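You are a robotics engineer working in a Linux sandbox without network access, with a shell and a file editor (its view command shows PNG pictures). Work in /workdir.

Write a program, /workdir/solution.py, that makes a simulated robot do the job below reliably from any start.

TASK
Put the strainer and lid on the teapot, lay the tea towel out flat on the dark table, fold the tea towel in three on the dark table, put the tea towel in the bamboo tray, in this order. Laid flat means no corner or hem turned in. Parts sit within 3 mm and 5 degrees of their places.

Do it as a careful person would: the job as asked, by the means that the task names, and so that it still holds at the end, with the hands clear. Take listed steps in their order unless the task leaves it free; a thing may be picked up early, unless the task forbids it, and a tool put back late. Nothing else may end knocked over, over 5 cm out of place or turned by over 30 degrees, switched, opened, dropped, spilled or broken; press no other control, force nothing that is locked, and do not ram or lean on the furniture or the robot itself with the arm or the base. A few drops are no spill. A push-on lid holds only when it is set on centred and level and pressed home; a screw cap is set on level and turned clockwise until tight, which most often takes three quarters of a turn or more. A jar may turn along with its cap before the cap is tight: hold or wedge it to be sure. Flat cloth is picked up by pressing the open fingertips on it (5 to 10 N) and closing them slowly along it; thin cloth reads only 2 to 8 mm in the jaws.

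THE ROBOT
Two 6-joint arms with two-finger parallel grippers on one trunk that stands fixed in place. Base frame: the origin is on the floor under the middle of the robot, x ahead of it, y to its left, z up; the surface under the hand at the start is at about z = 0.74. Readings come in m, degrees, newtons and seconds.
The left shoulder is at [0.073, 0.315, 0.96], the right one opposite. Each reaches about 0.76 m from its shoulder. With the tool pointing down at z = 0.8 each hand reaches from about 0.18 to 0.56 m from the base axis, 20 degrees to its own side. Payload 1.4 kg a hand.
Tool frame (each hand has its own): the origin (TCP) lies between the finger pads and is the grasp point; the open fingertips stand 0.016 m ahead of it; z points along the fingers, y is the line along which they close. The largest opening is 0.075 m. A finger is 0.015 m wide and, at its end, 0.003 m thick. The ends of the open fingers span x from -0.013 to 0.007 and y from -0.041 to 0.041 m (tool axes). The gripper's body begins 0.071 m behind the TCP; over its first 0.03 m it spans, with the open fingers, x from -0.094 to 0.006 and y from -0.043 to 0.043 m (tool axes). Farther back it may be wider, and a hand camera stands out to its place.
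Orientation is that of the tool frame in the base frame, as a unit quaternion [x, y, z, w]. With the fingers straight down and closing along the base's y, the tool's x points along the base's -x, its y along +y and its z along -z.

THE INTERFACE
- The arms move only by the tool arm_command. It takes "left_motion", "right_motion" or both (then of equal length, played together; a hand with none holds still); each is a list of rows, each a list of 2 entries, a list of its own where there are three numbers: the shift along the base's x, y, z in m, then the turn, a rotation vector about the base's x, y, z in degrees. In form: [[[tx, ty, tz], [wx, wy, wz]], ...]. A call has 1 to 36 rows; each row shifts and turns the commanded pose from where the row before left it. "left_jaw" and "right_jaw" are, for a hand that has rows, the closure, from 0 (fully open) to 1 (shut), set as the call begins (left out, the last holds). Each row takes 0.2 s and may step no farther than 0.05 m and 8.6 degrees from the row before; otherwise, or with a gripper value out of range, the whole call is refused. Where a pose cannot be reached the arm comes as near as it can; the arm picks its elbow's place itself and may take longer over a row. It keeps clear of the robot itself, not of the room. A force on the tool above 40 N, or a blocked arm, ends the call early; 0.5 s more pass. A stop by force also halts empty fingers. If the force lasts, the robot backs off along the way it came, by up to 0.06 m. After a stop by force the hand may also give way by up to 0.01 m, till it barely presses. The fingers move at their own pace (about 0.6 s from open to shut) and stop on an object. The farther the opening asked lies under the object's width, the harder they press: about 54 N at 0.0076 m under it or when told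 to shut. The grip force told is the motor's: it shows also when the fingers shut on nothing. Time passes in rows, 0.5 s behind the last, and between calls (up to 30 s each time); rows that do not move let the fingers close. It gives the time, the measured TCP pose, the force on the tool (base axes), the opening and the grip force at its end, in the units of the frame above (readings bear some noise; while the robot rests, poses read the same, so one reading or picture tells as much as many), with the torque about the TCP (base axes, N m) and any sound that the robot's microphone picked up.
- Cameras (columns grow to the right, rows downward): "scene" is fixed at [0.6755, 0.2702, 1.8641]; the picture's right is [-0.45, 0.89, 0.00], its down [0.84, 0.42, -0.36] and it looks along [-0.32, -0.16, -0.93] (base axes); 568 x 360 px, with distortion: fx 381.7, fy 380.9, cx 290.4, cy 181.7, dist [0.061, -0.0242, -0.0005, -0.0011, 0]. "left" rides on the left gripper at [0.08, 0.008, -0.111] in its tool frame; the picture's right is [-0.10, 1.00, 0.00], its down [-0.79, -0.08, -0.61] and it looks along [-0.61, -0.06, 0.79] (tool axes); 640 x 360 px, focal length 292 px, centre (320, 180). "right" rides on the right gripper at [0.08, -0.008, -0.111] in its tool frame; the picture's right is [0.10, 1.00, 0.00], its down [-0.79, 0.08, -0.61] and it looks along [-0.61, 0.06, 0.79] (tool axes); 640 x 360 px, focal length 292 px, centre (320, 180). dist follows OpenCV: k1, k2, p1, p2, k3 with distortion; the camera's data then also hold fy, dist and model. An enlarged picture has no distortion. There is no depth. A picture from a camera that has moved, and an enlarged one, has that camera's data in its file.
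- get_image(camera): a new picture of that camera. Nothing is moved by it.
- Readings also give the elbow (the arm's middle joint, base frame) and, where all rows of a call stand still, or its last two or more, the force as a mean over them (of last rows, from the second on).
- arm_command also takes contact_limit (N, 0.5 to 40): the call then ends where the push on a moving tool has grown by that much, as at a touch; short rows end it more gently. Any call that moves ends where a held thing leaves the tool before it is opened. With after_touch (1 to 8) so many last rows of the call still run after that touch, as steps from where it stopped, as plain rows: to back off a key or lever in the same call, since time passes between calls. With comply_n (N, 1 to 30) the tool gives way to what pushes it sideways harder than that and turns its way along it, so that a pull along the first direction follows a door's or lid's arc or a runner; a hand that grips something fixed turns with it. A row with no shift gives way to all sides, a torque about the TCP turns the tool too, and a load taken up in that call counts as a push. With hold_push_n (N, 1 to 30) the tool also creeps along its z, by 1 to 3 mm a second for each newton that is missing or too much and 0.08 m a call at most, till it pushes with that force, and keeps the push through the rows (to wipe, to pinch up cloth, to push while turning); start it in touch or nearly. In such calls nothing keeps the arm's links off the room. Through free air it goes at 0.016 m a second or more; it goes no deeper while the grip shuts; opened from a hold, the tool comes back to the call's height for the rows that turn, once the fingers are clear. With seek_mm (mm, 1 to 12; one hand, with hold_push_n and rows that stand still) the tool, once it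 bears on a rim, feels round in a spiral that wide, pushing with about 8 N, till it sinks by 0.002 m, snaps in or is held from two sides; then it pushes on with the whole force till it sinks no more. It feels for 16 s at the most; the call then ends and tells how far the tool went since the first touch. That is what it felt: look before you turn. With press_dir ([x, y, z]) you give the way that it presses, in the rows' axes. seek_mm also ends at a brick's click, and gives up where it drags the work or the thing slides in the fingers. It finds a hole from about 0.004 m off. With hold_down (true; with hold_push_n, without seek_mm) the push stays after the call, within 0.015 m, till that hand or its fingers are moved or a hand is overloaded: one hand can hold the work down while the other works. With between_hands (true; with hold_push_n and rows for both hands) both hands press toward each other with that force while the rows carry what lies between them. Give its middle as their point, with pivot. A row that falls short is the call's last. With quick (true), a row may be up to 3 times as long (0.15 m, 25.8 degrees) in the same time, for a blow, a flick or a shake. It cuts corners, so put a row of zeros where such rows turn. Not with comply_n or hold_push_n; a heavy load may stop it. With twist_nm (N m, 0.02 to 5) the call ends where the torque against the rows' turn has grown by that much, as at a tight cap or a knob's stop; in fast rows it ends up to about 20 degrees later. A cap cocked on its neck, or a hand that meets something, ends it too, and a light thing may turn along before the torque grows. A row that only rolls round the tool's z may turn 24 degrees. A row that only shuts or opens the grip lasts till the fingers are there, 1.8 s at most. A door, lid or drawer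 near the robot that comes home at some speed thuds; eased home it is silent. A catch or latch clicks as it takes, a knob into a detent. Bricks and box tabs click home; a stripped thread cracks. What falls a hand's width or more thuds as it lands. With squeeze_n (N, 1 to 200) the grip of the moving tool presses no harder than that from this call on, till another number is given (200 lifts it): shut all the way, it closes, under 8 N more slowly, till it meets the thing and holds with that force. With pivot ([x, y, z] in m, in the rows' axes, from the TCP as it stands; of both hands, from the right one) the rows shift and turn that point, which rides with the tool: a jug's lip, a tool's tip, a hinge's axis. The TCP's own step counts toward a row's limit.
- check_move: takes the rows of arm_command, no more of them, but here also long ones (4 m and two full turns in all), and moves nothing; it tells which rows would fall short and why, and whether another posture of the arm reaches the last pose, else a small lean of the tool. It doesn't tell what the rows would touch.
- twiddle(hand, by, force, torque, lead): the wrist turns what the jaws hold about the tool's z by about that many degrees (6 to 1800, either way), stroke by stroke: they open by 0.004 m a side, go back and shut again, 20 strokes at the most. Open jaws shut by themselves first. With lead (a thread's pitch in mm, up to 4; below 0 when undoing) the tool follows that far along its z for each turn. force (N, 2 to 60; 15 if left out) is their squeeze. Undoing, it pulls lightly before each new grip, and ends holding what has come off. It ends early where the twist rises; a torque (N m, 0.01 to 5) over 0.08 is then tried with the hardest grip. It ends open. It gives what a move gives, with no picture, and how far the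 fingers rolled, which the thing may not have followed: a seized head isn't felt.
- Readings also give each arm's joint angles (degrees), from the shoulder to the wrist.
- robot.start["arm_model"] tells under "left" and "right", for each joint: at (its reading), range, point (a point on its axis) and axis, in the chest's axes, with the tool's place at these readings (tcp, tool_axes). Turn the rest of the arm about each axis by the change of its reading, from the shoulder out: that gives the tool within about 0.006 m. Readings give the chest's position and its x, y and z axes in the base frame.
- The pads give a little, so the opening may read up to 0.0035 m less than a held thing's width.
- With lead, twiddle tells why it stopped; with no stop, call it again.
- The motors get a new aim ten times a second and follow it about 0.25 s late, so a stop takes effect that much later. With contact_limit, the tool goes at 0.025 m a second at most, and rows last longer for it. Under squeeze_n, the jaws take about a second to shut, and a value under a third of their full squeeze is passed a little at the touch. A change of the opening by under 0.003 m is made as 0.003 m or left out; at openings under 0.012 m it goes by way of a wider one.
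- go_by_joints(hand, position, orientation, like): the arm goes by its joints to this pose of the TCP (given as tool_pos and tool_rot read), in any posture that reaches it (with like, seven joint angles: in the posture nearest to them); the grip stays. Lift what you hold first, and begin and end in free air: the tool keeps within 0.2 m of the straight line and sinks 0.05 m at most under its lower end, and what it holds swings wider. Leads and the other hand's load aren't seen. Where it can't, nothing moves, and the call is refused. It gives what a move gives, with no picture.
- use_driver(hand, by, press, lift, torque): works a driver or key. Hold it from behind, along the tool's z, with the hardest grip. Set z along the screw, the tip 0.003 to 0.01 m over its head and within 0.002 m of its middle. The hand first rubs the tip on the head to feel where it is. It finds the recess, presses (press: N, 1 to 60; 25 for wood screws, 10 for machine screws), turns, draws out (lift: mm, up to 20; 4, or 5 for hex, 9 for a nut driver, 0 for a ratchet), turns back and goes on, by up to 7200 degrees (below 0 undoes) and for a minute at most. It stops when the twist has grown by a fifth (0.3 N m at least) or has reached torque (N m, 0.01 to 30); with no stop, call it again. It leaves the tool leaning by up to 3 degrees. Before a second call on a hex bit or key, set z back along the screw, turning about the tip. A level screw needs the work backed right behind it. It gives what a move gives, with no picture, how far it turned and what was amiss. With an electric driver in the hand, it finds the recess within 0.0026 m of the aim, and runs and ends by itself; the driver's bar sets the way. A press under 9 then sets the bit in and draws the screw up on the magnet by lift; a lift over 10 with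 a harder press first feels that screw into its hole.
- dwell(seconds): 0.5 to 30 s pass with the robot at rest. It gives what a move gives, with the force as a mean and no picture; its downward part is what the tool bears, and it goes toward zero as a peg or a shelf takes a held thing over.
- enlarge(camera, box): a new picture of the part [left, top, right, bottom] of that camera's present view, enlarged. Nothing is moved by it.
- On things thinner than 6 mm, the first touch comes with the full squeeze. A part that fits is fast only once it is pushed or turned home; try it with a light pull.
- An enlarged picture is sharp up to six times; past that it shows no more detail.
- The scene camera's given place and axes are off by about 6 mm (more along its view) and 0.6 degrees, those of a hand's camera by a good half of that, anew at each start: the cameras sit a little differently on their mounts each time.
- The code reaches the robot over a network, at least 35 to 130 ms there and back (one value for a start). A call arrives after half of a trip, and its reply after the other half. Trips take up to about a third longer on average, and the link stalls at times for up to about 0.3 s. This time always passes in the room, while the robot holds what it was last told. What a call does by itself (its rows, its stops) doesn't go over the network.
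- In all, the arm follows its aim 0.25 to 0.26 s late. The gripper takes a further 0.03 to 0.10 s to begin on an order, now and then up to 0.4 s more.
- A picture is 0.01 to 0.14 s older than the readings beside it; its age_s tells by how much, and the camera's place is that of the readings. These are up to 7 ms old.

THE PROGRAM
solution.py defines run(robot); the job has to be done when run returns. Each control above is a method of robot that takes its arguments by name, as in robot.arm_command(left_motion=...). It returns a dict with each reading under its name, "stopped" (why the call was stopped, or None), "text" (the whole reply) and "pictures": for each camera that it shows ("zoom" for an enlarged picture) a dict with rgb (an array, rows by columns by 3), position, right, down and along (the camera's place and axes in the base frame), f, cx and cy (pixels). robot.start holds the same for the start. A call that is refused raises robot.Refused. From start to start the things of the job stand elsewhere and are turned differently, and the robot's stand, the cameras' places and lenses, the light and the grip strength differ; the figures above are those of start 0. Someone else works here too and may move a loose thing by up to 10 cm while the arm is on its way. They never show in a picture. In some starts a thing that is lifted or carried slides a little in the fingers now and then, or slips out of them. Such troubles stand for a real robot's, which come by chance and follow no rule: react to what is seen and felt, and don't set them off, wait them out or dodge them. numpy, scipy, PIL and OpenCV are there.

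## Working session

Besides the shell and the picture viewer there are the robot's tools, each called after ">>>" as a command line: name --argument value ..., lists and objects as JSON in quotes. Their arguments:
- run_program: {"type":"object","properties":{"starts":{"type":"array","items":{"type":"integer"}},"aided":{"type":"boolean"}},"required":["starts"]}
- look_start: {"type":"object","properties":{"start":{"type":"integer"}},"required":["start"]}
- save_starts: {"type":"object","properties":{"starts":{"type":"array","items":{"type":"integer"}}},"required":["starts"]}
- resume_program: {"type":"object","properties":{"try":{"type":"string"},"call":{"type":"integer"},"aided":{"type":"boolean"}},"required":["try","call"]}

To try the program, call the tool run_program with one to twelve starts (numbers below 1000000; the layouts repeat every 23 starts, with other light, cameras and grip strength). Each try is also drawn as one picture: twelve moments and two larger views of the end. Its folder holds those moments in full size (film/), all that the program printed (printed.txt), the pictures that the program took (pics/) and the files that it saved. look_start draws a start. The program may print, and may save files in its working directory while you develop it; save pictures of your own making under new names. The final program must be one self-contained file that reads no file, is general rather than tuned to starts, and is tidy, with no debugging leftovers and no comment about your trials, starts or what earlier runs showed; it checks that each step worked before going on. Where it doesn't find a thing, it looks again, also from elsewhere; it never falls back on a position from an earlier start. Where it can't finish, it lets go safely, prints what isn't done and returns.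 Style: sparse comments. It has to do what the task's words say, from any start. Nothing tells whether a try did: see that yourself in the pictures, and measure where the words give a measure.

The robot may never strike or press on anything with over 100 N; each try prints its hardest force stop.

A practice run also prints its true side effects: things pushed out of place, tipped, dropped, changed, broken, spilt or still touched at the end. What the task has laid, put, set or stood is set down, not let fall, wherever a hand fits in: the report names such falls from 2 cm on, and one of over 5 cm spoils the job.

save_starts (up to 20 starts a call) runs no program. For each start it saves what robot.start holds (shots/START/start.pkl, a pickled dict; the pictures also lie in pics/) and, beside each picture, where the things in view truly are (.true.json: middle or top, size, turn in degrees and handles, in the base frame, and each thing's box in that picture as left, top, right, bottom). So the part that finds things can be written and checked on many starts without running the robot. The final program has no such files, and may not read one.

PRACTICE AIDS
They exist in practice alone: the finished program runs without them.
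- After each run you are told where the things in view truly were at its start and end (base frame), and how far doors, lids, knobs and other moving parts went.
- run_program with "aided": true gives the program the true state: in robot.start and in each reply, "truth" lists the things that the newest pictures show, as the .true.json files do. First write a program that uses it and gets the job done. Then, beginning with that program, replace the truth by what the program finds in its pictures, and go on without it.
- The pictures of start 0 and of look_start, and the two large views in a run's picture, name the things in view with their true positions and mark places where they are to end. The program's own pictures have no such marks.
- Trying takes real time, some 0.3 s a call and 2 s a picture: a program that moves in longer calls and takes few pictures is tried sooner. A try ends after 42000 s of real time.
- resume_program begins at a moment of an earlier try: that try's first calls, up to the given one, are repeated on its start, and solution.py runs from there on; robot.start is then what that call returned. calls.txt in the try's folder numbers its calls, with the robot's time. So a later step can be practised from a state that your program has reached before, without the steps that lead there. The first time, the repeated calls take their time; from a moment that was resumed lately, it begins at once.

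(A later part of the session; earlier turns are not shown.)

```bash
cd /workdir; cat src/f_towel.py
```

```text
class Towel:
    """Spreads, folds and stows the towel."""

    STEPS = "lay the tea towel out flat", "fold the tea towel in three", "put the tea towel in the tray"
    HOVER = TABLE + 0.12
    RUN = 0.44
    THIRD = 0.133
    OPEN = 0.112
    # Ways to pinch: how far in, the angle between the fingers' line and the way in, and the closure to begin with.
    FLAT = (0.015, 90, 0.5), (0.017, 65, 0.5), (0.014, 45, 0.5), (0.017, 90, 0.3)
    BUNCHED = (0.015, 90, 0.5), (0.027, 90, 0.4), (0.012, 0, 0.5), (0.02, 60, 0.3)
    # The worth of a hem of cloth folded from corner to corner: by whether it is a short one, and by its layer.
    HEMS = {(True, 1): 1.6, (True, -1): 0.2, (False, 1): 0.35, (False, -1): 0.03}

    def __init__(self, rig, room, planner):
        self.rig, self.room, self.planner = rig, room, planner
        self.grips, self.corners, self.missed, self.done = {}, {}, [], []
        self.stage = self.scoops = self.flaws = 0
        self.hung, self.luck = np.zeros(2), np.random.default_rng(1)

    def find(self):
        """The towel as it lies, with the hands out of the way; it looks again with them elsewhere."""
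        for way in range(3):
            self.planner.park(way=way)
            if shape := self.look():
                return shape
        raise Failure("the tea towel is not to be seen")

    def look(self):
        whole = self.rig.look("scene")
        if not self.grips:
            self.room.survey(whole)
        grid = Grid([0.05, -0.9], [0.95, 0.9], 0.004)
        blue = whole.sample(Colours(whole.rgb, 0.6).blue.astype(np.float32), grid.points()) > 0.5
        parts = blobs(morph(morph(blue, cv2.MORPH_CLOSE, 5), cv2.MORPH_OPEN, 2), 200)
        if not parts:
            return None
        cells = grid.place(np.argwhere(morph(parts[0], cv2.MORPH_DILATE, 10)))
        view = self.rig.close_up("scene", on_cloth(cells))
        shape = Shape(view, Grid(cells.min(0), cells.max(0), 0.001))
        if shape.area < 0.005:
            return None
        cut = shape.outline[~view.shows(on_cloth(shape.outline), 3)]
        if len(cut) < 5 or self.grips:
            return shape
        shared = on_cloth(shape.about(cut[len(cut) // 2], 0.07)[::7])
        return Shape(widened(view, self.peek(cut), shared), Grid(cells.min(0) - 0.07, cells.max(0) + 0.07, 0.001))

    def peek(self, places):
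        """A hand's picture of what lies round places at the edge of the scene camera's view."""
        hand = min(HANDS, key=lambda h: self.reach(h, places.mean(0)))
        out = places.mean(0) - self.rig.arms[hand].base
        radius, lean = np.interp(norm(out), [0.2, 0.47, 0.7], [0.22, 0.27, 0.48]), np.interp(norm(out), [0.3, 0.47], [0, 18])
        self.planner.travel({hand: self.rig.polar(hand, SIDE[hand] * bearing(out), radius, 0.98, lean)}, jaws={hand: 0})
        self.rig.sight(hand)
        return self.rig.close_up(hand, on_cloth(np.concatenate([places + 0.1 * heading(a) for a in range(0, 360, 45)])))

    def ways(self, pick, hand):
        """Ways for a hand to pinch its corner: a place, the line along which the fingers close, and their closure."""
        c = pick[hand]
        side = np.sign(left_of(c.inward) @ (pick[OTHER[hand]].tip - c.tip)) if len(pick) == 2 else 1
        return [(c.tip + inset * c.inward, heading(bearing(c.inward) + side * angle), closure)
                for inset, angle, closure in (self.FLAT if c.flat else self.BUNCHED)]

    def press(self, spots, rots):
        """Sets open fingertips on the cloth and leans on them; returns the hands that got there."""
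        rig = self.rig

        def pose(h, z):
            floor = TABLE + 0.006 * (self.room.off_tray(spots[h][0]) < 0)
            return at(spots[h][0], floor + z) - TIP * rots[h][:, 2], rots[h]

        def pressed(h):
            pos, rot = pose(h, -0.006)
            return pos - rig.arms[h].give(pos, rot, 6 * UP), rot

        rig.move({h: [pose(h, 0.022)] for h in spots}, step=0.04, jaws={h: spot[2] for h, spot in spots.items()})
        rig.settle(spots)
        hands = [h for h in spots if norm(rig.tip(h)[:2] - spots[h][0]) < 0.015]
        if hands and rig.move({h: [pose(h, 0), pressed(h)] for h in hands}, step=0.008) and len(hands) == 2:
            for h in hands:
                rig.move({h: [pressed(h)]}, step=0.008)
        return hands

    def pinch(self, pick):
        """Pinches the cloth up at each hand's corner, trying its ways in turn; lets go if one hand has no luck."""
        rig, spots, down = self.rig, {}, False
        self.corners, rounds = pick, list(zip(*(self.ways(pick, h) for h in pick)))
        for tries in rounds:
            hands = [h for h in pick if h not in self.grips]
            spots.update({h: way for h, way in zip(pick, tries) if h in hands})
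            rots, cost = self.planner.grips(spots)
            if cost > 12:
                continue
            if down:
                rig.move({h: [(rig.pos(h) + 0.015 * UP, rig.rot(h))] for h in hands}, step=0.04)
            elif self.planner.travel({h: (at(spots[h][0], self.HOVER), rots[h]) for h in hands}, jaws={h: spots[h][2] for h in hands}):
                for h in hands:
                    rig.sight(h)
            else:
                break
            down = True
            if hands := self.press({h: spots[h] for h in hands}, rots):
                rig.jaws(dict.fromkeys(hands, 1), rows=2)
            least = 0.0008 if tries is rounds[-1] else 0.00135
            self.grips.update({h: rots[h] for h in hands if rig.width(h) >= least and rig.squeeze(h) > 4.5})
            if len(self.grips) == len(pick):
                self.missed = []
                return True
        self.missed += [c.tip for h, c in pick.items() if h not in self.grips]
        if down:
            self.grips = rots
            self.release()
        return False

    def holds(self):
        return not self.rig.slipped & set(self.grips)

    def release(self):
        hands, self.grips = list(self.grips), {}
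        self.rig.jaws(dict.fromkeys(hands, 0.3))
        self.rig.settle(hands)
        self.rig.shift({h: 0.02 * UP - 0.035 * self.rig.rot(h)[:, 2] for h in hands}, step=0.025)

    def carry(self, tips, ends, **options):
        """Takes the held cloth along a path, going on after a stop unless it has slipped."""
        for _ in range(3):
            stopped = self.planner.follow(tips, ends, **options)
            if not self.holds():
                raise Mishap
            gaps = np.max([norm(np.array(points) - self.rig.tip(h)) for h, points in tips.items()], 0)
            if not stopped or gaps[-1] < 0.02:
                return
            tips = {h: points[min(gaps.argmin() + 1, len(points) - 1):] for h, points in tips.items()}
        if gaps[-1] > 0.05:
            raise Mishap

    def put_down(self):
        """Lays down whatever is still held: where it was taken if it is hardly lifted, trailed out if it hangs from one hand."""
        rig = self.rig
        lost = [h for h in self.grips if h in rig.slipped]
        if lost:
            rig.jaws(dict.fromkeys(lost, 0.3))
        self.grips = {h: rot for h, rot in self.grips.items() if h not in lost}
        low = all(rig.tip(h)[2] < TABLE + 0.14 for h in self.grips)
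        if lost and not low:
            self.planner.park(lost)
            with contextlib.suppress(Mishap):
                self.trail_out(*self.grips)
        if self.grips and low:
            self.planner.follow({h: [at(rig.tip(h), TABLE + 0.025)] for h in self.grips}, self.grips, step=0.03)
        elif self.grips and self.holds():
            spots = self.plot(list(self.grips), 0.2 * (len(self.grips) - 1), 0.2, 0.2, 0.1, range(-90, 91, 30))[0]
            self.planner.follow({h: [at(p, max(rig.tip(h)[2], TABLE + 0.1)), at(p, TABLE + 0.02)] for h, p in spots.items()}, self.grips)
        if self.grips:
            self.release()

    def stretch(self):
        """Draws the hands apart until the cloth is taut, eases off, and returns its span."""
        rig = self.rig
        rig.settle()
        while self.holds():
            line = rig.tip("left") - rig.tip("right")
            lag = (rig.aim["left"][0] - rig.aim["right"][0] - rig.reading("left")[0] + rig.reading("right")[0]) @ unit(line)
            if lag > 0.026:
                by = unit(line) * (lag - 0.004) / 2
                rig.shift({"left": -by, "right": by})
                rig.settle()
            elif norm(line) < 0.42:
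                if not rig.shift({h: SIDE[h] * 0.018 * unit(line) for h in HANDS}):
                    continue
            else:
                rig.slipped |= {h for h in HANDS if rig.width(h) < 0.0005}
            if self.holds():
                return norm(rig.tip("left") - rig.tip("right"))
        raise Mishap

    def reach(self, hand, spot, most=0.52):
        radius = norm(spot - self.rig.arms[hand].base)
        return (over(radius, most, 0.06) + over(radius, most - 0.2, 0.5) + over(-radius, -0.25, 0.06)
                + over(-spot[..., 0], -0.275, 0.025))

    def access(self, hand, spot, most=0.52):
        """The cost of pinching or letting go at a place; far out the hand leans, and needs room behind it."""
        room, out = self.room, spot - self.rig.arms[hand].base
        behind = spot - unit(out) * np.interp(norm(out), [0.42, 0.56], [0, 0.12])[..., None]
        crowding = over(-room.off_things(spot), -0.07, 0.04) + np.minimum(over(-room.off_things(behind), -0.05, 0.022), 1.5)
        return (self.reach(hand, spot, most) + crowding
                + over(-abs(room.off_tray(spot)), -0.03, 0.025) + over(-room.on_table(spot), -0.02, 0.012))

    def strain(self, pick):
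        """The cost of the hands' turns for a pick, in the easier of two ways."""
        return min(self.planner.grips({h: self.ways(pick, h)[k] for h in pick})[1] + k for k in (0, 2))

    def plot(self, hands, span, run, width, border, angles, extra=None, judge=None, taper=0.0, most=0.52):
        """The best place to lay hanging cloth: the hands' last places, and the way in which it trails."""
        room = self.room
        x, y, angle = np.meshgrid(room.near + np.arange(0.025, 0.56, 0.015), np.arange(-0.6, 0.61, 0.015), list(angles))
        middle, trail = np.c_[x.ravel(), y.ravel()], heading(angle.ravel())
        across = left_of(trail) * np.sign(trail[:, :1])
        spots = {h: middle + SIDE[h] * span / 2 * across for h in hands}
        cost = sum(self.access(h, p, most) + self.reach(h, p + trail * run, 0.7) for h, p in spots.items())
        for spot, radius, _ in room.solids():
            a, b = dot(spot - middle, trail), dot(spot - middle, across)
            gap = np.hypot(np.maximum(abs(a - run / 2) - run / 2, 0), np.maximum(abs(b) - width / 2, 0)) - radius
            cost = cost + over(-gap, -0.04, 0.025)
        keep = np.argsort(cost)[:8000]
        spots, trail = {h: p[keep] for h, p in spots.items()}, trail[keep]
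        cover = [(a * run, b * (width - 2 * a * taper)) for a in np.linspace(0, 1, 9) for b in np.linspace(-0.5, 0.5, 5)]
        cloth = middle[keep, None] + np.array(cover) @ np.stack([trail, across[keep]], 1)
        cost = cost[keep] + over(-room.on_table(cloth).min(1), -border, 0.015) + (extra(spots, trail, room.off_tray(cloth)) if extra else 0)
        least = np.inf
        for k in np.argsort(cost)[np.arange(24) ** 2 // 2]:
            place = {h: p[k] for h, p in spots.items()}, trail[k]
            if cost[k] < least and (total := cost[k] + (judge(*place) if judge else 0)) < least:
                least, best = total, place
        return best

    def flat_plot(self, span):
        """The place for laying the towel flat, away from the robot, by a short hem."""
        def extra(spots, trail, tray):
            wall = over(spots["left"][:, 0], self.room.far - 0.065, 0.02) + over(spots["right"][:, 0], self.room.far - 0.05, 0.012)
            return ((1 + trail[:, 0]) / 0.04 + over(-tray.min(1), -0.035, 0.02) + wall
                    + sum(self.reach(h, p + self.RUN * trail) + 0.5 * self.access(h, p + 0.39 * trail) for h, p in spots.items()))

        def judge(spots, trail):
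            return self.headroom(spots, trail)[0] + self.fit(spots, trail, self.RUN, 0.425)

        return self.plot(HANDS, span, 0.4, 0.3, 0.025, range(156, 205, 4), extra, judge, most=0.7)

    def fit(self, spots, trail, along, height):
        """The cost of holding a short hem at a point over the trail."""
        tips = {h: at(p + along * trail, TABLE + height) for h, p in spots.items()}
        return sum(self.planner.choices(h, tips[h], tool(bearing(-trail) + SIDE[h] * 45, 20), tips[OTHER[h]])[2].min() for h in HANDS)

    def headroom(self, spots, trail):
        """The cost of letting go of a short hem at the far places, and the lowest height at which the hands fit in."""
        return min((self.fit(spots, trail, 0, z) + 70 * (z - 0.04), z) for z in (0.04, 0.055, 0.07))

    def interim_plot(self, span, run, start, border, angles, hems, taper=0.0):
        """A place where short hems, given by their ends along and to the left of the trail, are easy to take next."""
        def picks(spots, trail, hem):
            middle = (spots["left"] + spots["right"]) / 2
            a, b = (middle + p * trail + q * left_of(trail) for p, q in hem)
            along = unit(b - a)
            square = left_of(along) * np.sign(dot(left_of(along), middle + trail * run / 2 - a))[..., None]
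            return [{h: Corner(a, unit(square + along), 1, True), OTHER[h]: Corner(b, unit(square - along), 1, True)} for h in HANDS]

        def burden(pick):
            return sum(self.access(h, c.tip) + over(-self.planner.off_arm(h, c.tip, pick[OTHER[h]].tip), -0.23, 0.03)
                       for h, c in pick.items())

        def extra(spots, trail, tray):
            costs = [np.min([burden(pick) for pick in picks(spots, trail, hem)], 0) for hem in hems]
            far = sum(over(norm(p + start * trail - self.rig.arms[h].base), 0.72, 0.02) for h, p in spots.items())
            return np.min(costs, 0) + 0.5 * np.minimum(np.max(costs, 0), 6) + (tray < 0).mean(1) + far

        def judge(spots, trail):
            return self.strain(min((pick for hem in hems for pick in picks(spots, trail, hem)), key=burden))

        return self.plot(HANDS, span, run, span + 0.03, border, angles, extra, judge, taper)

    def turned(self, inward):
        """The hands' turns that keep each pinch as it was made when the way into the cloth changes."""
        return {h: turn([0, 0, bearing(inward[h]) - bearing(self.corners[h].inward)]) @ rot for h, rot in self.grips.items()}

    def pitched(self, way, lean):
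        """The same for cloth that leads one way from all hands, with the fingers leaning that way."""
        return {h: turn(at(-lean * left_of(way), 0)) @ rot for h, rot in self.turned(dict.fromkeys(self.grips, way)).items()}

    def sweep(self, spots, trail, way, ends, **options):
        """Carries the cloth through points given by distance along the trail and height."""
< truncated lines 275-290 >
...         for h in HANDS}, ends, ease=3)
        return self.stretch()

    def lay_flat(self, span, ends):
        """Lays the towel, hanging near the robot by a short hem, out as far as it goes."""
        spots, trail = self.flat_plot(span)
        self.sweep(spots, trail, [(self.RUN, 0.425)], ends, ease=3)
        way = np.array([(0.91, 0.385), (0.63, 0.29), (0.31, 0.185), (0.11, 0.095), (0, self.headroom(spots, trail)[1])]) * [self.RUN, 1]
        self.sweep(spots, trail, way, ends, step=0.04, ease=3)
        self.release()

    def lay_end(self, span):
        """Lays the hem that hangs free where both hands can take it from behind, and the rest in pleats."""
        spots, trail = self.interim_plot(span, 0.21, 0.31, 0.025, range(-40, 41, 8), [((0.21, 0.145), (0.21, -0.145))])
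        ends = self.turned({h: trail - SIDE[h] * left_of(trail) for h in HANDS})
        self.sweep(spots, trail, [(0.31, 0.43)], ends, ease=5)
        way = [(0.24, 0.37), (0.09, 0.3), (0, 0.26), (0.01, 0.19), (0.11, 0.11), (0.06, 0.06), (0, 0.02)]
        self.sweep(spots, trail, way, ends, step=0.04, ease=2)
        self.release()

    def lay_peaks(self, span, top):
        """Lays the towel folded from corner to corner; top is the side of the upper layer's short hem, or 0 if that isn't known."""
        hems = [((0, s * span / 2), (0.22, s * (span / 2 - 0.15))) for s in (1, -1) if s != -top]
        angles = [*range(-40, 41, 10)] + [*range(140, 221, 10)] * abs(top)
        spots, trail = self.interim_plot(span, 0.26, 0.34, 0.015, angles, hems, 0.15)
        self.lay(spots, trail, 0.23, 0.11, self.turned({h: spots[OTHER[h]] - spots[h] for h in HANDS}))

    def trail_out(self, hand):
        """Hangs the towel by one corner and trails it out on the table."""
        def extra(spots, trail, tray):
            tail = spots[hand] + trail * 0.48
            return self.access(OTHER[hand], tail) + self.reach(hand, tail, 0.61) + 0.5 * (tray < 0).mean(1)

        spots, trail = self.plot([hand], 0, 0.55, 0.2, 0.05, -SIDE[hand] * np.arange(45, 136, 15), extra)
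        ends, tip, self.hung = self.turned({hand: trail}), self.rig.tip(hand), spots[hand]
        start = spots[hand] + trail * 0.55
        self.carry({hand: [at(tip, max(tip[2], TABLE + 0.15)), at((tip[:2] + start) / 2, TABLE + 0.45)]}, ends)
        self.lay(spots, trail, 0.47, 0.08, ends)

    def spread(self, behind, top):
        """Hangs the towel between the two held corners, feels which they are, and lays it down."""
        apart = min(norm(self.corners["left"].tip - self.corners["right"].tip) - 0.05, 0.38)
        spots, trail = self.flat_plot(min(apart, 0.27))
        ends = self.turned({h: (trail if behind else -trail) + SIDE[h] * left_of(trail) for h in HANDS})
        ends = {h: turn(at(40 * behind * left_of(trail), 0)) @ rot for h, rot in ends.items()}
        along = self.RUN if behind and all(c.flat for c in self.corners.values()) else 0.33
        span = self.hang((spots["left"] + spots["right"]) / 2 + along * trail, trail, apart, ends)
        if span < 0.33 and behind:
            self.lay_flat(span, ends)
        elif span < 0.33:
            self.lay_end(span)
        elif span < 0.415:
            hems = [((0, s * span / 2), (0.27, s * span / 2)) for s in (1, -1)]
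            spots, trail = self.interim_plot(span, 0.37, 0.37, 0.06, range(-50, 51, 10), hems)
            self.lay(spots, trail, 0.29, 0.08, self.turned({h: trail - SIDE[h] * left_of(trail) for h in HANDS}), 0.025)
        else:
            self.lay_peaks(span, top)

    def worth(self, shape, a, b):
        """How much hanging the towel between a left and a right corner should open it."""
        apart, trust = norm(a.tip - b.tip), a.trust * b.trust
        if a.layer or b.layer:
            return 0 if a.layer and b.layer else trust * self.HEMS[apart < 0.33, a.layer + b.layer]
        behind = shape.behind(a, b)
        astride = np.interp(min((behind > 0.02).sum(), (behind < -0.02).sum()) * shape.grid.cell ** 2, [0.0003, 0.0015], [0, 1])
        crumpled = np.interp(shape.area, [0.048, 0.058], [1, 0])
        if apart > 0.44 or any(c.layer for c in shape.corners):
            return trust * (0.3 + 0.4 * max(crumpled, astride * (shape.area < 0.09))) * (1, 1.7, 1.3)[shape.top_side(a, b)]
        if apart > 0.33:
            _, _, length, width = shape.box()
            twisted = astride * (shape.area < min(0.064, 0.8 * length * width))
            return max(trust, 0.35 * crumpled * (apart > 0.93 * length)) * (0.1 + 0.65 * max(crumpled, twisted))
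        if not (0.245 < apart < 0.32 and (shape.area > 0.108 or shape.hemmed(a, b))):
            short = np.interp(apart, [0.19, 0.245, 0.25], [0.4 * crumpled, crumpled, 1])
            return 0.8 * trust * short * (1 - 0.7 * astride * (1 - crumpled)) * (0.5 if shape.area > 0.095 else 1)
        if a.flat and b.flat:
            return 3.0 if behind.mean() > 0 else 1.6
        return 0.5 if shape.area > 0.095 else 1.5 * min(trust / 0.7, 1) * (1 if shape.twist(*((b, a) if a.flat else (a, b))) < 42 else 0.2)

    def options(self, shape):
        """Corners for one hand or for both, with their worth; a flaw that outlasts a second lay calls for a fresh start."""
        afresh = shape.area > self.OPEN and self.flaws % 2
        corners = [c for c in shape.corners if c.trust > 0.6 or shape.area < 0.085]
        if shape.area > 0.07 and not any(c.layer for c in corners):
            corners += [c for c in shape.box_corners() if all(norm(c.tip - d.tip) > 0.03 for d in corners)]
        extent = norm(shape.hull - shape.middle).max()
        for h in HANDS:
            edge = shape.outline[self.access(h, shape.outline).argmin()]
            for c in corners + [Corner(edge, unit(shape.about(edge, 0.04).mean(0) - edge), 0, False)]:
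                worth = (0.14 + 0.2 * abs(c.layer)) * c.trust + 0.18 * (norm(c.tip - shape.middle) / extent) ** 2
                yield worth * np.interp(shape.area, [0.035, 0.06], [1, 0.2]) * (0.4 if norm(c.tip - self.hung) < 0.06 else 1), {h: c}
        for a, b in itertools.permutations(corners, 2):
            if shape.area > 0.027 and norm(a.tip - b.tip) > 0.18 and a.tip[1] > b.tip[1] - 0.08 and not afresh:
                yield self.worth(shape, a, b), {"left": a, "right": b}

    @staticmethod
    def kind(shape, pick):
        """One corner, or two that span a short hem (taken from before or behind), a long hem or a diagonal."""
        size = int(np.digitize(norm(np.ptp([c.tip for c in pick.values()], axis=0)), [0.1, 0.33, 0.44]))
        return size, size == 1 and bool(shape.behind(*pick.values()).mean() > 0)

    def choose(self, shape):
        """The most promising corners; a kind of step that was just repeated counts for less."""
        def merit(worth, pick):
            repeats = len(list(itertools.takewhile(self.kind(shape, pick).__eq__, self.done[::-1])))
            burden = sum(0.2 * self.access(h, c.tip + 0.015 * c.inward) + 0.7 * sum(norm(c.tip - p) < 0.04 for p in self.missed)
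                         for h, c in pick.items())
            return np.log(worth + 1e-4) - 0.5 * repeats - burden + self.luck.normal(0, 0.07)

        most, best = -np.inf, None
        for value, pick in sorted(((merit(*option), option[1]) for option in self.options(shape)), key=lambda o: -o[0]):
            if value > most and (value := value - (self.strain(pick) / 8) ** 2) > most:
                most, best = value, pick
        return best

    def open_up(self, shape):
        pick = self.choose(shape)
        if not self.pinch(pick):
            return
        self.done.append(self.kind(shape, pick))
        self.flaws += shape.area > self.OPEN
        if len(pick) == 1:
            self.trail_out(*pick)
        else:
            self.spread(self.done[-1][1], shape.top_side(*pick.values()))

    def fold(self, shape):
        """Lifts the near hem and lays the towel back and forth in three layers, a finger's room from the tray."""
        room, axis, corners = self.room, shape.box()[1], shape.near_corners()
        if not self.pinch(corners):
            return False
        half = norm(corners["left"].tip - corners["right"].tip) / 2 - 0.014
        middle = (corners["left"].tip + corners["right"].tip) / 2 + 0.011 * axis
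        middle = middle + axis * (max(room.near, 0.25) + 0.02 - middle[0])
        spare = room.off_things(middle + 0.146 * left_of(axis) + np.linspace(0, 0.2, 9)[:, None] * axis).min() - 0.03
        middle = middle + left_of(axis) * np.clip(min((0.045 - room.off_tray(shape.outline).min()) / 0.6, spare), 0, 0.05)
        self.sweep({h: middle + SIDE[h] * half * left_of(axis) for h in HANDS}, axis, [(0.01, 0.06), (0, 0.245)], self.grips, step=0.035)
        shape = self.look()
        if shape is None:
            raise Mishap
        far, across = shape.far_hem(axis)
        if abs(across @ axis) > 0.3 or norm(far - middle - 0.235 * axis) > 0.09:
            raise Mishap
        hem = {h: far + SIDE[h] * half * across for h in HANDS}
        way = [(self.THIRD - 0.01, 0.255), (-0.02, 0.115), (0.02, 0.1), (self.THIRD - 0.04, 0.045), (self.THIRD - 0.011, 0.018)]
        self.sweep(hem, left_of(across), way, self.grips, step=0.03)
        self.release()
        return True

    def lies_ready(self, shape):
        """Whether flat cloth lies free on the table, with its near hem within reach of both hands."""
        room = self.room
        free = min(room.on_table(shape.hull).min() + 0.008, room.off_tray(shape.outline).min(), room.off_things(shape.outline).min())
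        return free > 0 and shape.box()[1][0] > 0.9 and len(self.missed) < 3 and self.strain(shape.near_corners()) < 8

    def folded(self, shape):
        """Whether the cloth is a rectangle of a third of its size, with the weave on top in order."""
        _, axis, length, width = shape.box()
        square = shape.area > (0.82 if self.scoops else 0.87) * length * width
        return 0.265 < length < 0.325 and 0.122 < width < 0.168 and square and shape.threads(axis).real > 0.27

    def stowed(self, shape):
        return self.folded(shape) and self.room.off_tray(shape.hull).max() < 0.002

    def nudge(self, spot, way, distance):
        """Presses on the folded towel and slides it along."""
        spots = {"right": (spot, left_of(way), 0.3)}
        rots = self.planner.grips(spots)[0]
        if self.planner.travel({"right": (at(spot, self.HOVER), rots["right"])}, jaws={"right": 0.3}):
            self.grips = rots
            if self.press(spots, rots):
                self.rig.shift({"right": at((distance + 0.006) * way, 0)}, step=0.008)
            self.release()

    def scoop(self, end, axis, gap):
        """Slides the right hand's lower finger under an end of the folded towel; whether it then holds all layers."""
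        rig, hand = self.rig, "right"
        level, end = tool(bearing(axis) - 90), end + left_of(axis) * (-0.01, 0, 0.01)[self.scoops % 3]
        back, tilt = np.interp(gap, [0.015, 0.03], [0.007, 0.014]), np.interp(gap, [0.02, 0.052], [20, 45])

        def pose(along, z, tilt):
            rot = turn(at(-tilt * left_of(axis), 0)) @ level
            pos = at(end + along * axis, TABLE + z) + rot @ [0, 0.033 * np.sign(rot[2, 1]), -TIP]
            return pos - rig.arms[hand].give(pos, rot, UP * (z < 0)), rot

        pos, rot = pose(-back, 0.09, tilt)
        if not self.planner.travel({hand: (pos + TIP * rot[:, 2], rot)}, jaws={hand: 0.2}):
            return False
        rig.sight(hand)
        rig.move({hand: [pose(-back, 0.026, tilt)]}, step=0.04)
        rig.settle([hand])
        rig.move({hand: [pose(-back, 0, tilt), pose(-back, -0.006, tilt)]}, step=0.008)
        held_back = rig.reading(hand)[0][2] - rig.aim[hand][0][2]
        low = -0.006 - np.clip(0.007 - held_back, 0, 0.006)
        under = [pose(-back, low, tilt), pose(0, low, max(tilt, 32)), pose(0.035, low, 45)]
        rig.move({hand: under}, step=0.005, swing=3, hold_push_n=1, press_dir=[0, 0, -1])
        rig.jaws({hand: 1}, rows=2)
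        rig.settle([hand])
        self.grips, self.corners = {hand: level}, {hand: Corner(end, axis, 1, False)}
        self.snap('pinched')
        if 3.5 - 0.25 * self.scoops < 1000 * rig.width(hand) < 6.2 + 0.5 * self.scoops:
            return True
        self.slide_out(axis, 0.035 + back / 2, 0.2)
        return False

    def slide_out(self, axis, distance, closure):
        """Opens the right hand and draws its finger out from under the cloth."""
        self.grips = {}
        self.rig.jaws({"right": closure})
        self.rig.settle(["right"])
        self.rig.shift({"right": at(-distance * axis, 0.004)}, step=0.01)
        self.rig.shift({"right": 0.05 * UP})

    def stow(self, shape):
        """Hangs the folded towel by one end and lays it along the tray."""
        room, (middle, axis, length, _) = self.room, shape.box()
        axis, self.scoops = axis * np.sign(axis[1]), self.scoops + 1
        end = middle - axis * length / 2
        gap = min(room.off_tray(end), room.off_things(end) - 0.07)
        spare = [d for d in np.arange(0.01, 0.055 - gap, 0.005) if room.off_things(shape.outline + d * axis).min() > 0.008]
        if gap < 0.025 and spare:
            return self.nudge(middle + 0.06 * axis, axis, spare[-1])
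        if gap < 0.014 or not self.scoop(end, axis, gap):
            return
        centre, trail, _ = room.tray
        top, spots = end + 0.09 * axis + [0.03, 0], {"right": centre - 0.108 * trail}
        self.sweep({"right": end}, axis, [(0.03, 0.08), (0.07, 0.2)], self.pitched(axis, 15), step=0.035)
        self.carry({"right": [at(top, TABLE + 0.33)]}, self.pitched(unit(top - self.rig.arms["right"].base), 45), step=0.035)
        self.sweep(spots, trail, [(0.32, 0.32)], self.pitched(trail, 45))
        self.rig.call("dwell", seconds=0.8)
        self.snap('hung')
        way = [(0.32, 0.275), (0.24, 0.22), (0.12, 0.125), (0.04, 0.045), (0, 0.011)]
        self.sweep(spots, trail, way, self.pitched(trail, 0), step=0.03)
        self.slide_out(trail, 0.02, 0.7)

    def finish(self, seconds):
        """Does whichever step the towel's state calls for, until it lies folded in the tray."""
        end = self.rig.state["t"] + seconds
        while self.rig.state["t"] < end:
            shape = self.find()
            try:
                if self.stage == 2 and self.stowed(shape):
                    self.stage = 3
                    return
                if self.stage == 2 and self.folded(shape) and self.scoops < 8 and self.room.off_tray(shape.middle) > 0:
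                    self.stow(shape)
                elif shape.flat() and self.lies_ready(shape):
                    self.stage, self.scoops, self.flaws = 1, 0, 0
                    self.stage += self.fold(shape)
                else:
                    self.stage = 0
                    self.open_up(shape)
            except Mishap:
                self.put_down()
        raise Failure("the tea towel has taken too long")
```

```bash
cd /workdir; cat exp/_dev.py exp/e26.py
```

```text
Rig.force=lambda s,h:np.array(s.state.get(h+'_mean force') or s.state[h+'_wrist_force'])
import time as _time, json as _json, pickle as _pk, builtins as _b
np.set_printoptions(precision=4, suppress=True, linewidth=200)
_T0=_time.time(); _LOG=[]; _RIG=[]
def print(*a,**k):
    with open('log.txt','a') as f: _b.print(*a,**k,file=f)
def truth(rig,name,reply=None):
    for t in (reply or rig.state).get('truth',[]):
        if t['name']==name: return t
def keep(rig,tag,view,**extra):
    _LOG.append(dict(tag=tag,view=dict(view.__dict__),t=rig.state['t'],call=rig.calls,**extra)); return view
def dump(robot): _pk.dump(dict(log=_LOG,start={k:v for k,v in robot.start.items() if k!='pictures'}),open('log.pkl','wb'))
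def rep(rig,tag,hands=HANDS):
    s=rig.state
    print(f"[{tag}] t={s['t']} {(s['stopped'] or '')[:70]}", *[f"| {h[0]}: {rig.tip(h).round(3)} F={rig.force(h).round(0)} w={rig.width(h)*1000:.1f}" for h in hands])
def tow(t):
    if t: print('    truth',np.round(t['own_corners'],3).tolist(),'open',t['lies_open'],'top',t['top_z'])
_call=Rig.call
def _counted(self,name,**a):
    self.calls=getattr(self,'calls',0)+1
    if not _RIG: _RIG.append(self)
    t0=self.state['t']; r=_call(self,name,**a); self.last=r
    if name=='arm_command':
        with open('moves.txt','a') as f:
            hs=[h for h in HANDS if h+'_motion' in a]
            _b.print(self.calls,f"t={r['t']:.0f} n={len(a[hs[0]+'_motion'])}",*[f"| {h[0]} tip={self.tip(h).round(3)} lag={((self.aim[h][0]+np.sum([x[0] for x in a[h+'_motion']],0)-self.reading(h)[0])*1000).round(0)} z={self.rot(h)[:,2].round(1)} F={self.force(h).round(0)} w={self.width(h)*1000:.1f}/{r[h+'_gripper_force']:.0f}" for h in hs],'STOP '+r['stopped'] if r['stopped'] else '',*['!!'+l for l in r['text'].split('\n') if 'out of reach' in l or 'leant' in l or 'thud' in l],file=f)
    return r
Rig.call=_counted
def _snap(T,tag):
    rig=T.rig; p=np.mean([rig.tip(h) for h in T.grips],0)
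    pts=np.array([[p[0]+a,p[1]+b,z] for a in(-.15,.15) for b in(-.22,.22) for z in(TABLE,p[2])])
    keep(rig,'~'+tag,rig.close_up('scene',pts)); rep(rig,tag,list(T.grips))
    if tag in('low','pinched'): hand_pics(T,tag)
Towel.snap=_snap
_look=Towel.look
def _klook(T):
    cu=T.rig.close_up; rig=T.rig
    def f(*a):
        v=cu(*a)
        if a[0]!='scene': return v
        keep(rig,'held' if T.grips else 'look',v,truth=truth(rig,'tea towel',rig.last),room={k:v for k,v in T.room.__dict__.items() if k!='cloth'}); return v
    rig.close_up=f
    try: s=_look(T)
    finally: del rig.close_up
    if s:
        fl=s.flat(); print(f"LOOK {sum(e['tag']=='look' for e in _LOG)-1}{'h' if T.grips else ''} t={rig.state['t']:.0f} real={_time.time()-_T0:.0f} call={rig.calls} area={s.area:.3f} box={np.round(s.box()[2:],3)} flat={fl}",'ready' if s.area>.11 and T.lies_ready(s) else ''); tow([e for e in _LOG if 'room' in e][-1]['truth'])
    return s
Towel.look=_klook
def _trace(cls,name,after=None,show=lambda r:r):
    f=getattr(cls,name)
    def g(self,*a,**k):
        n=len(_LOG)
        try: r=f(self,*a,**k)
        except Mishap:
            print('  ',name,'MISHAP t',self.rig.state['t']); raise
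        print('  ',name,'->',show(r),'t',self.rig.state['t'])
        if cls is Towel and name not in('choose','stretch','pinch','spread'):
            for e in [e for e in _LOG[:n] if e['tag']=='look'][-1:]: e['did']=e.get('did','')+name+' '
        if after: after(self,r)
        return r
    setattr(cls,name,g)
def _note(T,pick): _last()['pick']={h:tuple(c) for h,c in pick.items()}
_trace(Towel,'choose',_note,lambda r:{h[0]:(c.tip.round(2),round(float(c.trust),2),c.flat) for h,c in r.items()})
_trace(Towel,'stretch',show=lambda r:round(r,3))
for _n in ('lay_flat','lay','trail_out','fold','stow','put_down'): _trace(Towel,_n)
_jaws=Rig.jaws
def _kjaws(rig,c,**k):
    z0={h:(rig.tip(h)[2],rig.force(h)[2],np.degrees(np.arccos(-rig.rot(h)[2,2])),rig.width(h)) for h in c}
    r=_jaws(rig,c,**k)
    for h in c:
        if c[h]==1: print('    SHUT',h[0],'z=%.3f F=%.0f lean=%.0f open=%.0f'%(*z0[h][:3],z0[h][3]*1000),'w=%.1f'%(rig.width(h)*1000),getattr(rig,'kind',{}).get(h,''))
    return r
Rig.jaws=_kjaws
_rng=np.random.default_rng(int(_time.time()*1e3)%100000)
def _last(): return ([e for e in _LOG if e['tag']=='look'] or [{}])[-1]
def _variant(T,name,options):
    k=int(_rng.integers(len(options))); _last().setdefault('variant',{})[name]=k; print('    VARIANT',name,k); return options[k]
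Towel.variant=_variant
_press=Towel.press
def _kpress(T,spots,*a):
    T.rig.kind={}
    for h,s in spots.items():
        c=T.corners[h]; kind=(round(float(norm(s[0]-c.tip))*1000),round(float(np.degrees(np.arccos(min(1,abs(s[1]@c.inward)))))),s[2],bool(c.flat))
        T.rig.kind[h]=kind; _last().setdefault('kinds',{}).setdefault(h,[]).append(kind)
    return _press(T,spots,*a)
Towel.press=_kpress
def hand_pics(T,tag):
    for h in T.grips: keep(T.rig,'hand'+tag,T.rig.look(h,[160,90,480,270]),hand=h)
_find=Round.find
def _kfind(self,view,middle,*a,least=0.38,**k):
    r=_find(self,view,middle,*a,least=-1,**k); n=[x for x in ('POT','BELLY','FLANGE','STRAINER','LID','FALLEN_STRAINER','FALLEN_LID') if globals()[x] is self][0]
    print('      find',n,((r.middle-middle)*1000).round(1),np.degrees(r.axis[:2]).round(1),round(r.share,2),'' if r.share>least else 'NONE')
    if _RIG and r.share<least+.05 and sum(e['tag']==n for e in _LOG)<12: keep(_RIG[0],n,view,middle=middle,args=(a,k))
    return r if r.share>least else None
Round.find=_kfind
def tr(rig,tag):
    if 'truth' in rig.robot.start:
        r=rig.call('get_image',camera='scene')
        print('   TEA',tag,'t',rig.state['t'],*[(t['name'][-4:],t['centre'],t['tilt']) for t in r.get('truth',[]) if t['name'] in('teapot','tea strainer','teapot lid')])
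for _n in ('take','align','insert','move_aside','locate','set_upright','put_down','still_closed','check'): _trace(Teapot,_n)
_trace(Teapot,'swing',show=lambda r:(r[1][:,2].round(2),r[2].round(2),r[3][:,2].round(2)))
_trace(Teapot,'set_down',lambda K,r:tr(K.rig,'down'))
_poses=Round.poses
def _kposes(self,view,guesses,*a):
    r=_poses(self,view,guesses,*a); print('      poses',[(round(f.share,2),f.middle.round(3),f.axis.round(2)) for f in r[:2]])
    if _RIG and sum(e['tag']=='poses' for e in _LOG)<14: keep(_RIG[0],'poses',view,fits=[tuple(f) for f in r],lid=self is FALLEN_LID,truth=_RIG[0].last.get('truth'))
    return r
Round.poses=_kposes
_trace(Teapot,'put_on',lambda K,r:tr(K.rig,'put'))
_trace(Teapot,'survey',lambda K,r:(print('    ',K.room.parts,K.room.pot),tr(K.rig,'survey')))
_run=run
def guarded(f):
    def run(robot):
        import traceback
        try: f(robot)
        except BaseException: print(traceback.format_exc())
        finally: dump(robot)
    return run
def limit(seconds):
    f=Towel.finish; Towel.finish=lambda T,s:f(T,seconds-T.rig.state['t'])
def go_on(seconds):
    """dev only: bounded teapot time, then the towel anyway"""
    loc=Teapot.locate; cl=Teapot.close
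    def l(K,*a):
        if K.rig.state['t']>seconds and len(K.placed)<2: raise Failure('teapot time')
        return loc(K,*a)
    def c(K):
        try: cl(K)
        except Failure as e:
            print('TEAPOT FAILED',e); K.put_down(); K.rig.jaws({'left':0},squeeze_n=200); K.still_closed=lambda:True
    Teapot.locate=l; Teapot.close=c
limit(1800); go_on(260)
for _n in ('lay_end','lay_peaks','scoop','nudge'): _trace(Towel,_n)
_lp=Towel.lay_peaks
def _klp(T,span,top): print('    TOP',top); return _lp(T,span,top)
Towel.lay_peaks=_klp
_wid=widened
def widened(v,o,s):
    w=_wid(v,o,s); keep(_RIG[0],'peek',o); e=_last(); e['cut']=e['view']; e['view']=dict(w.__dict__); print('    PEEK'); return w
run=guarded(_run)
```

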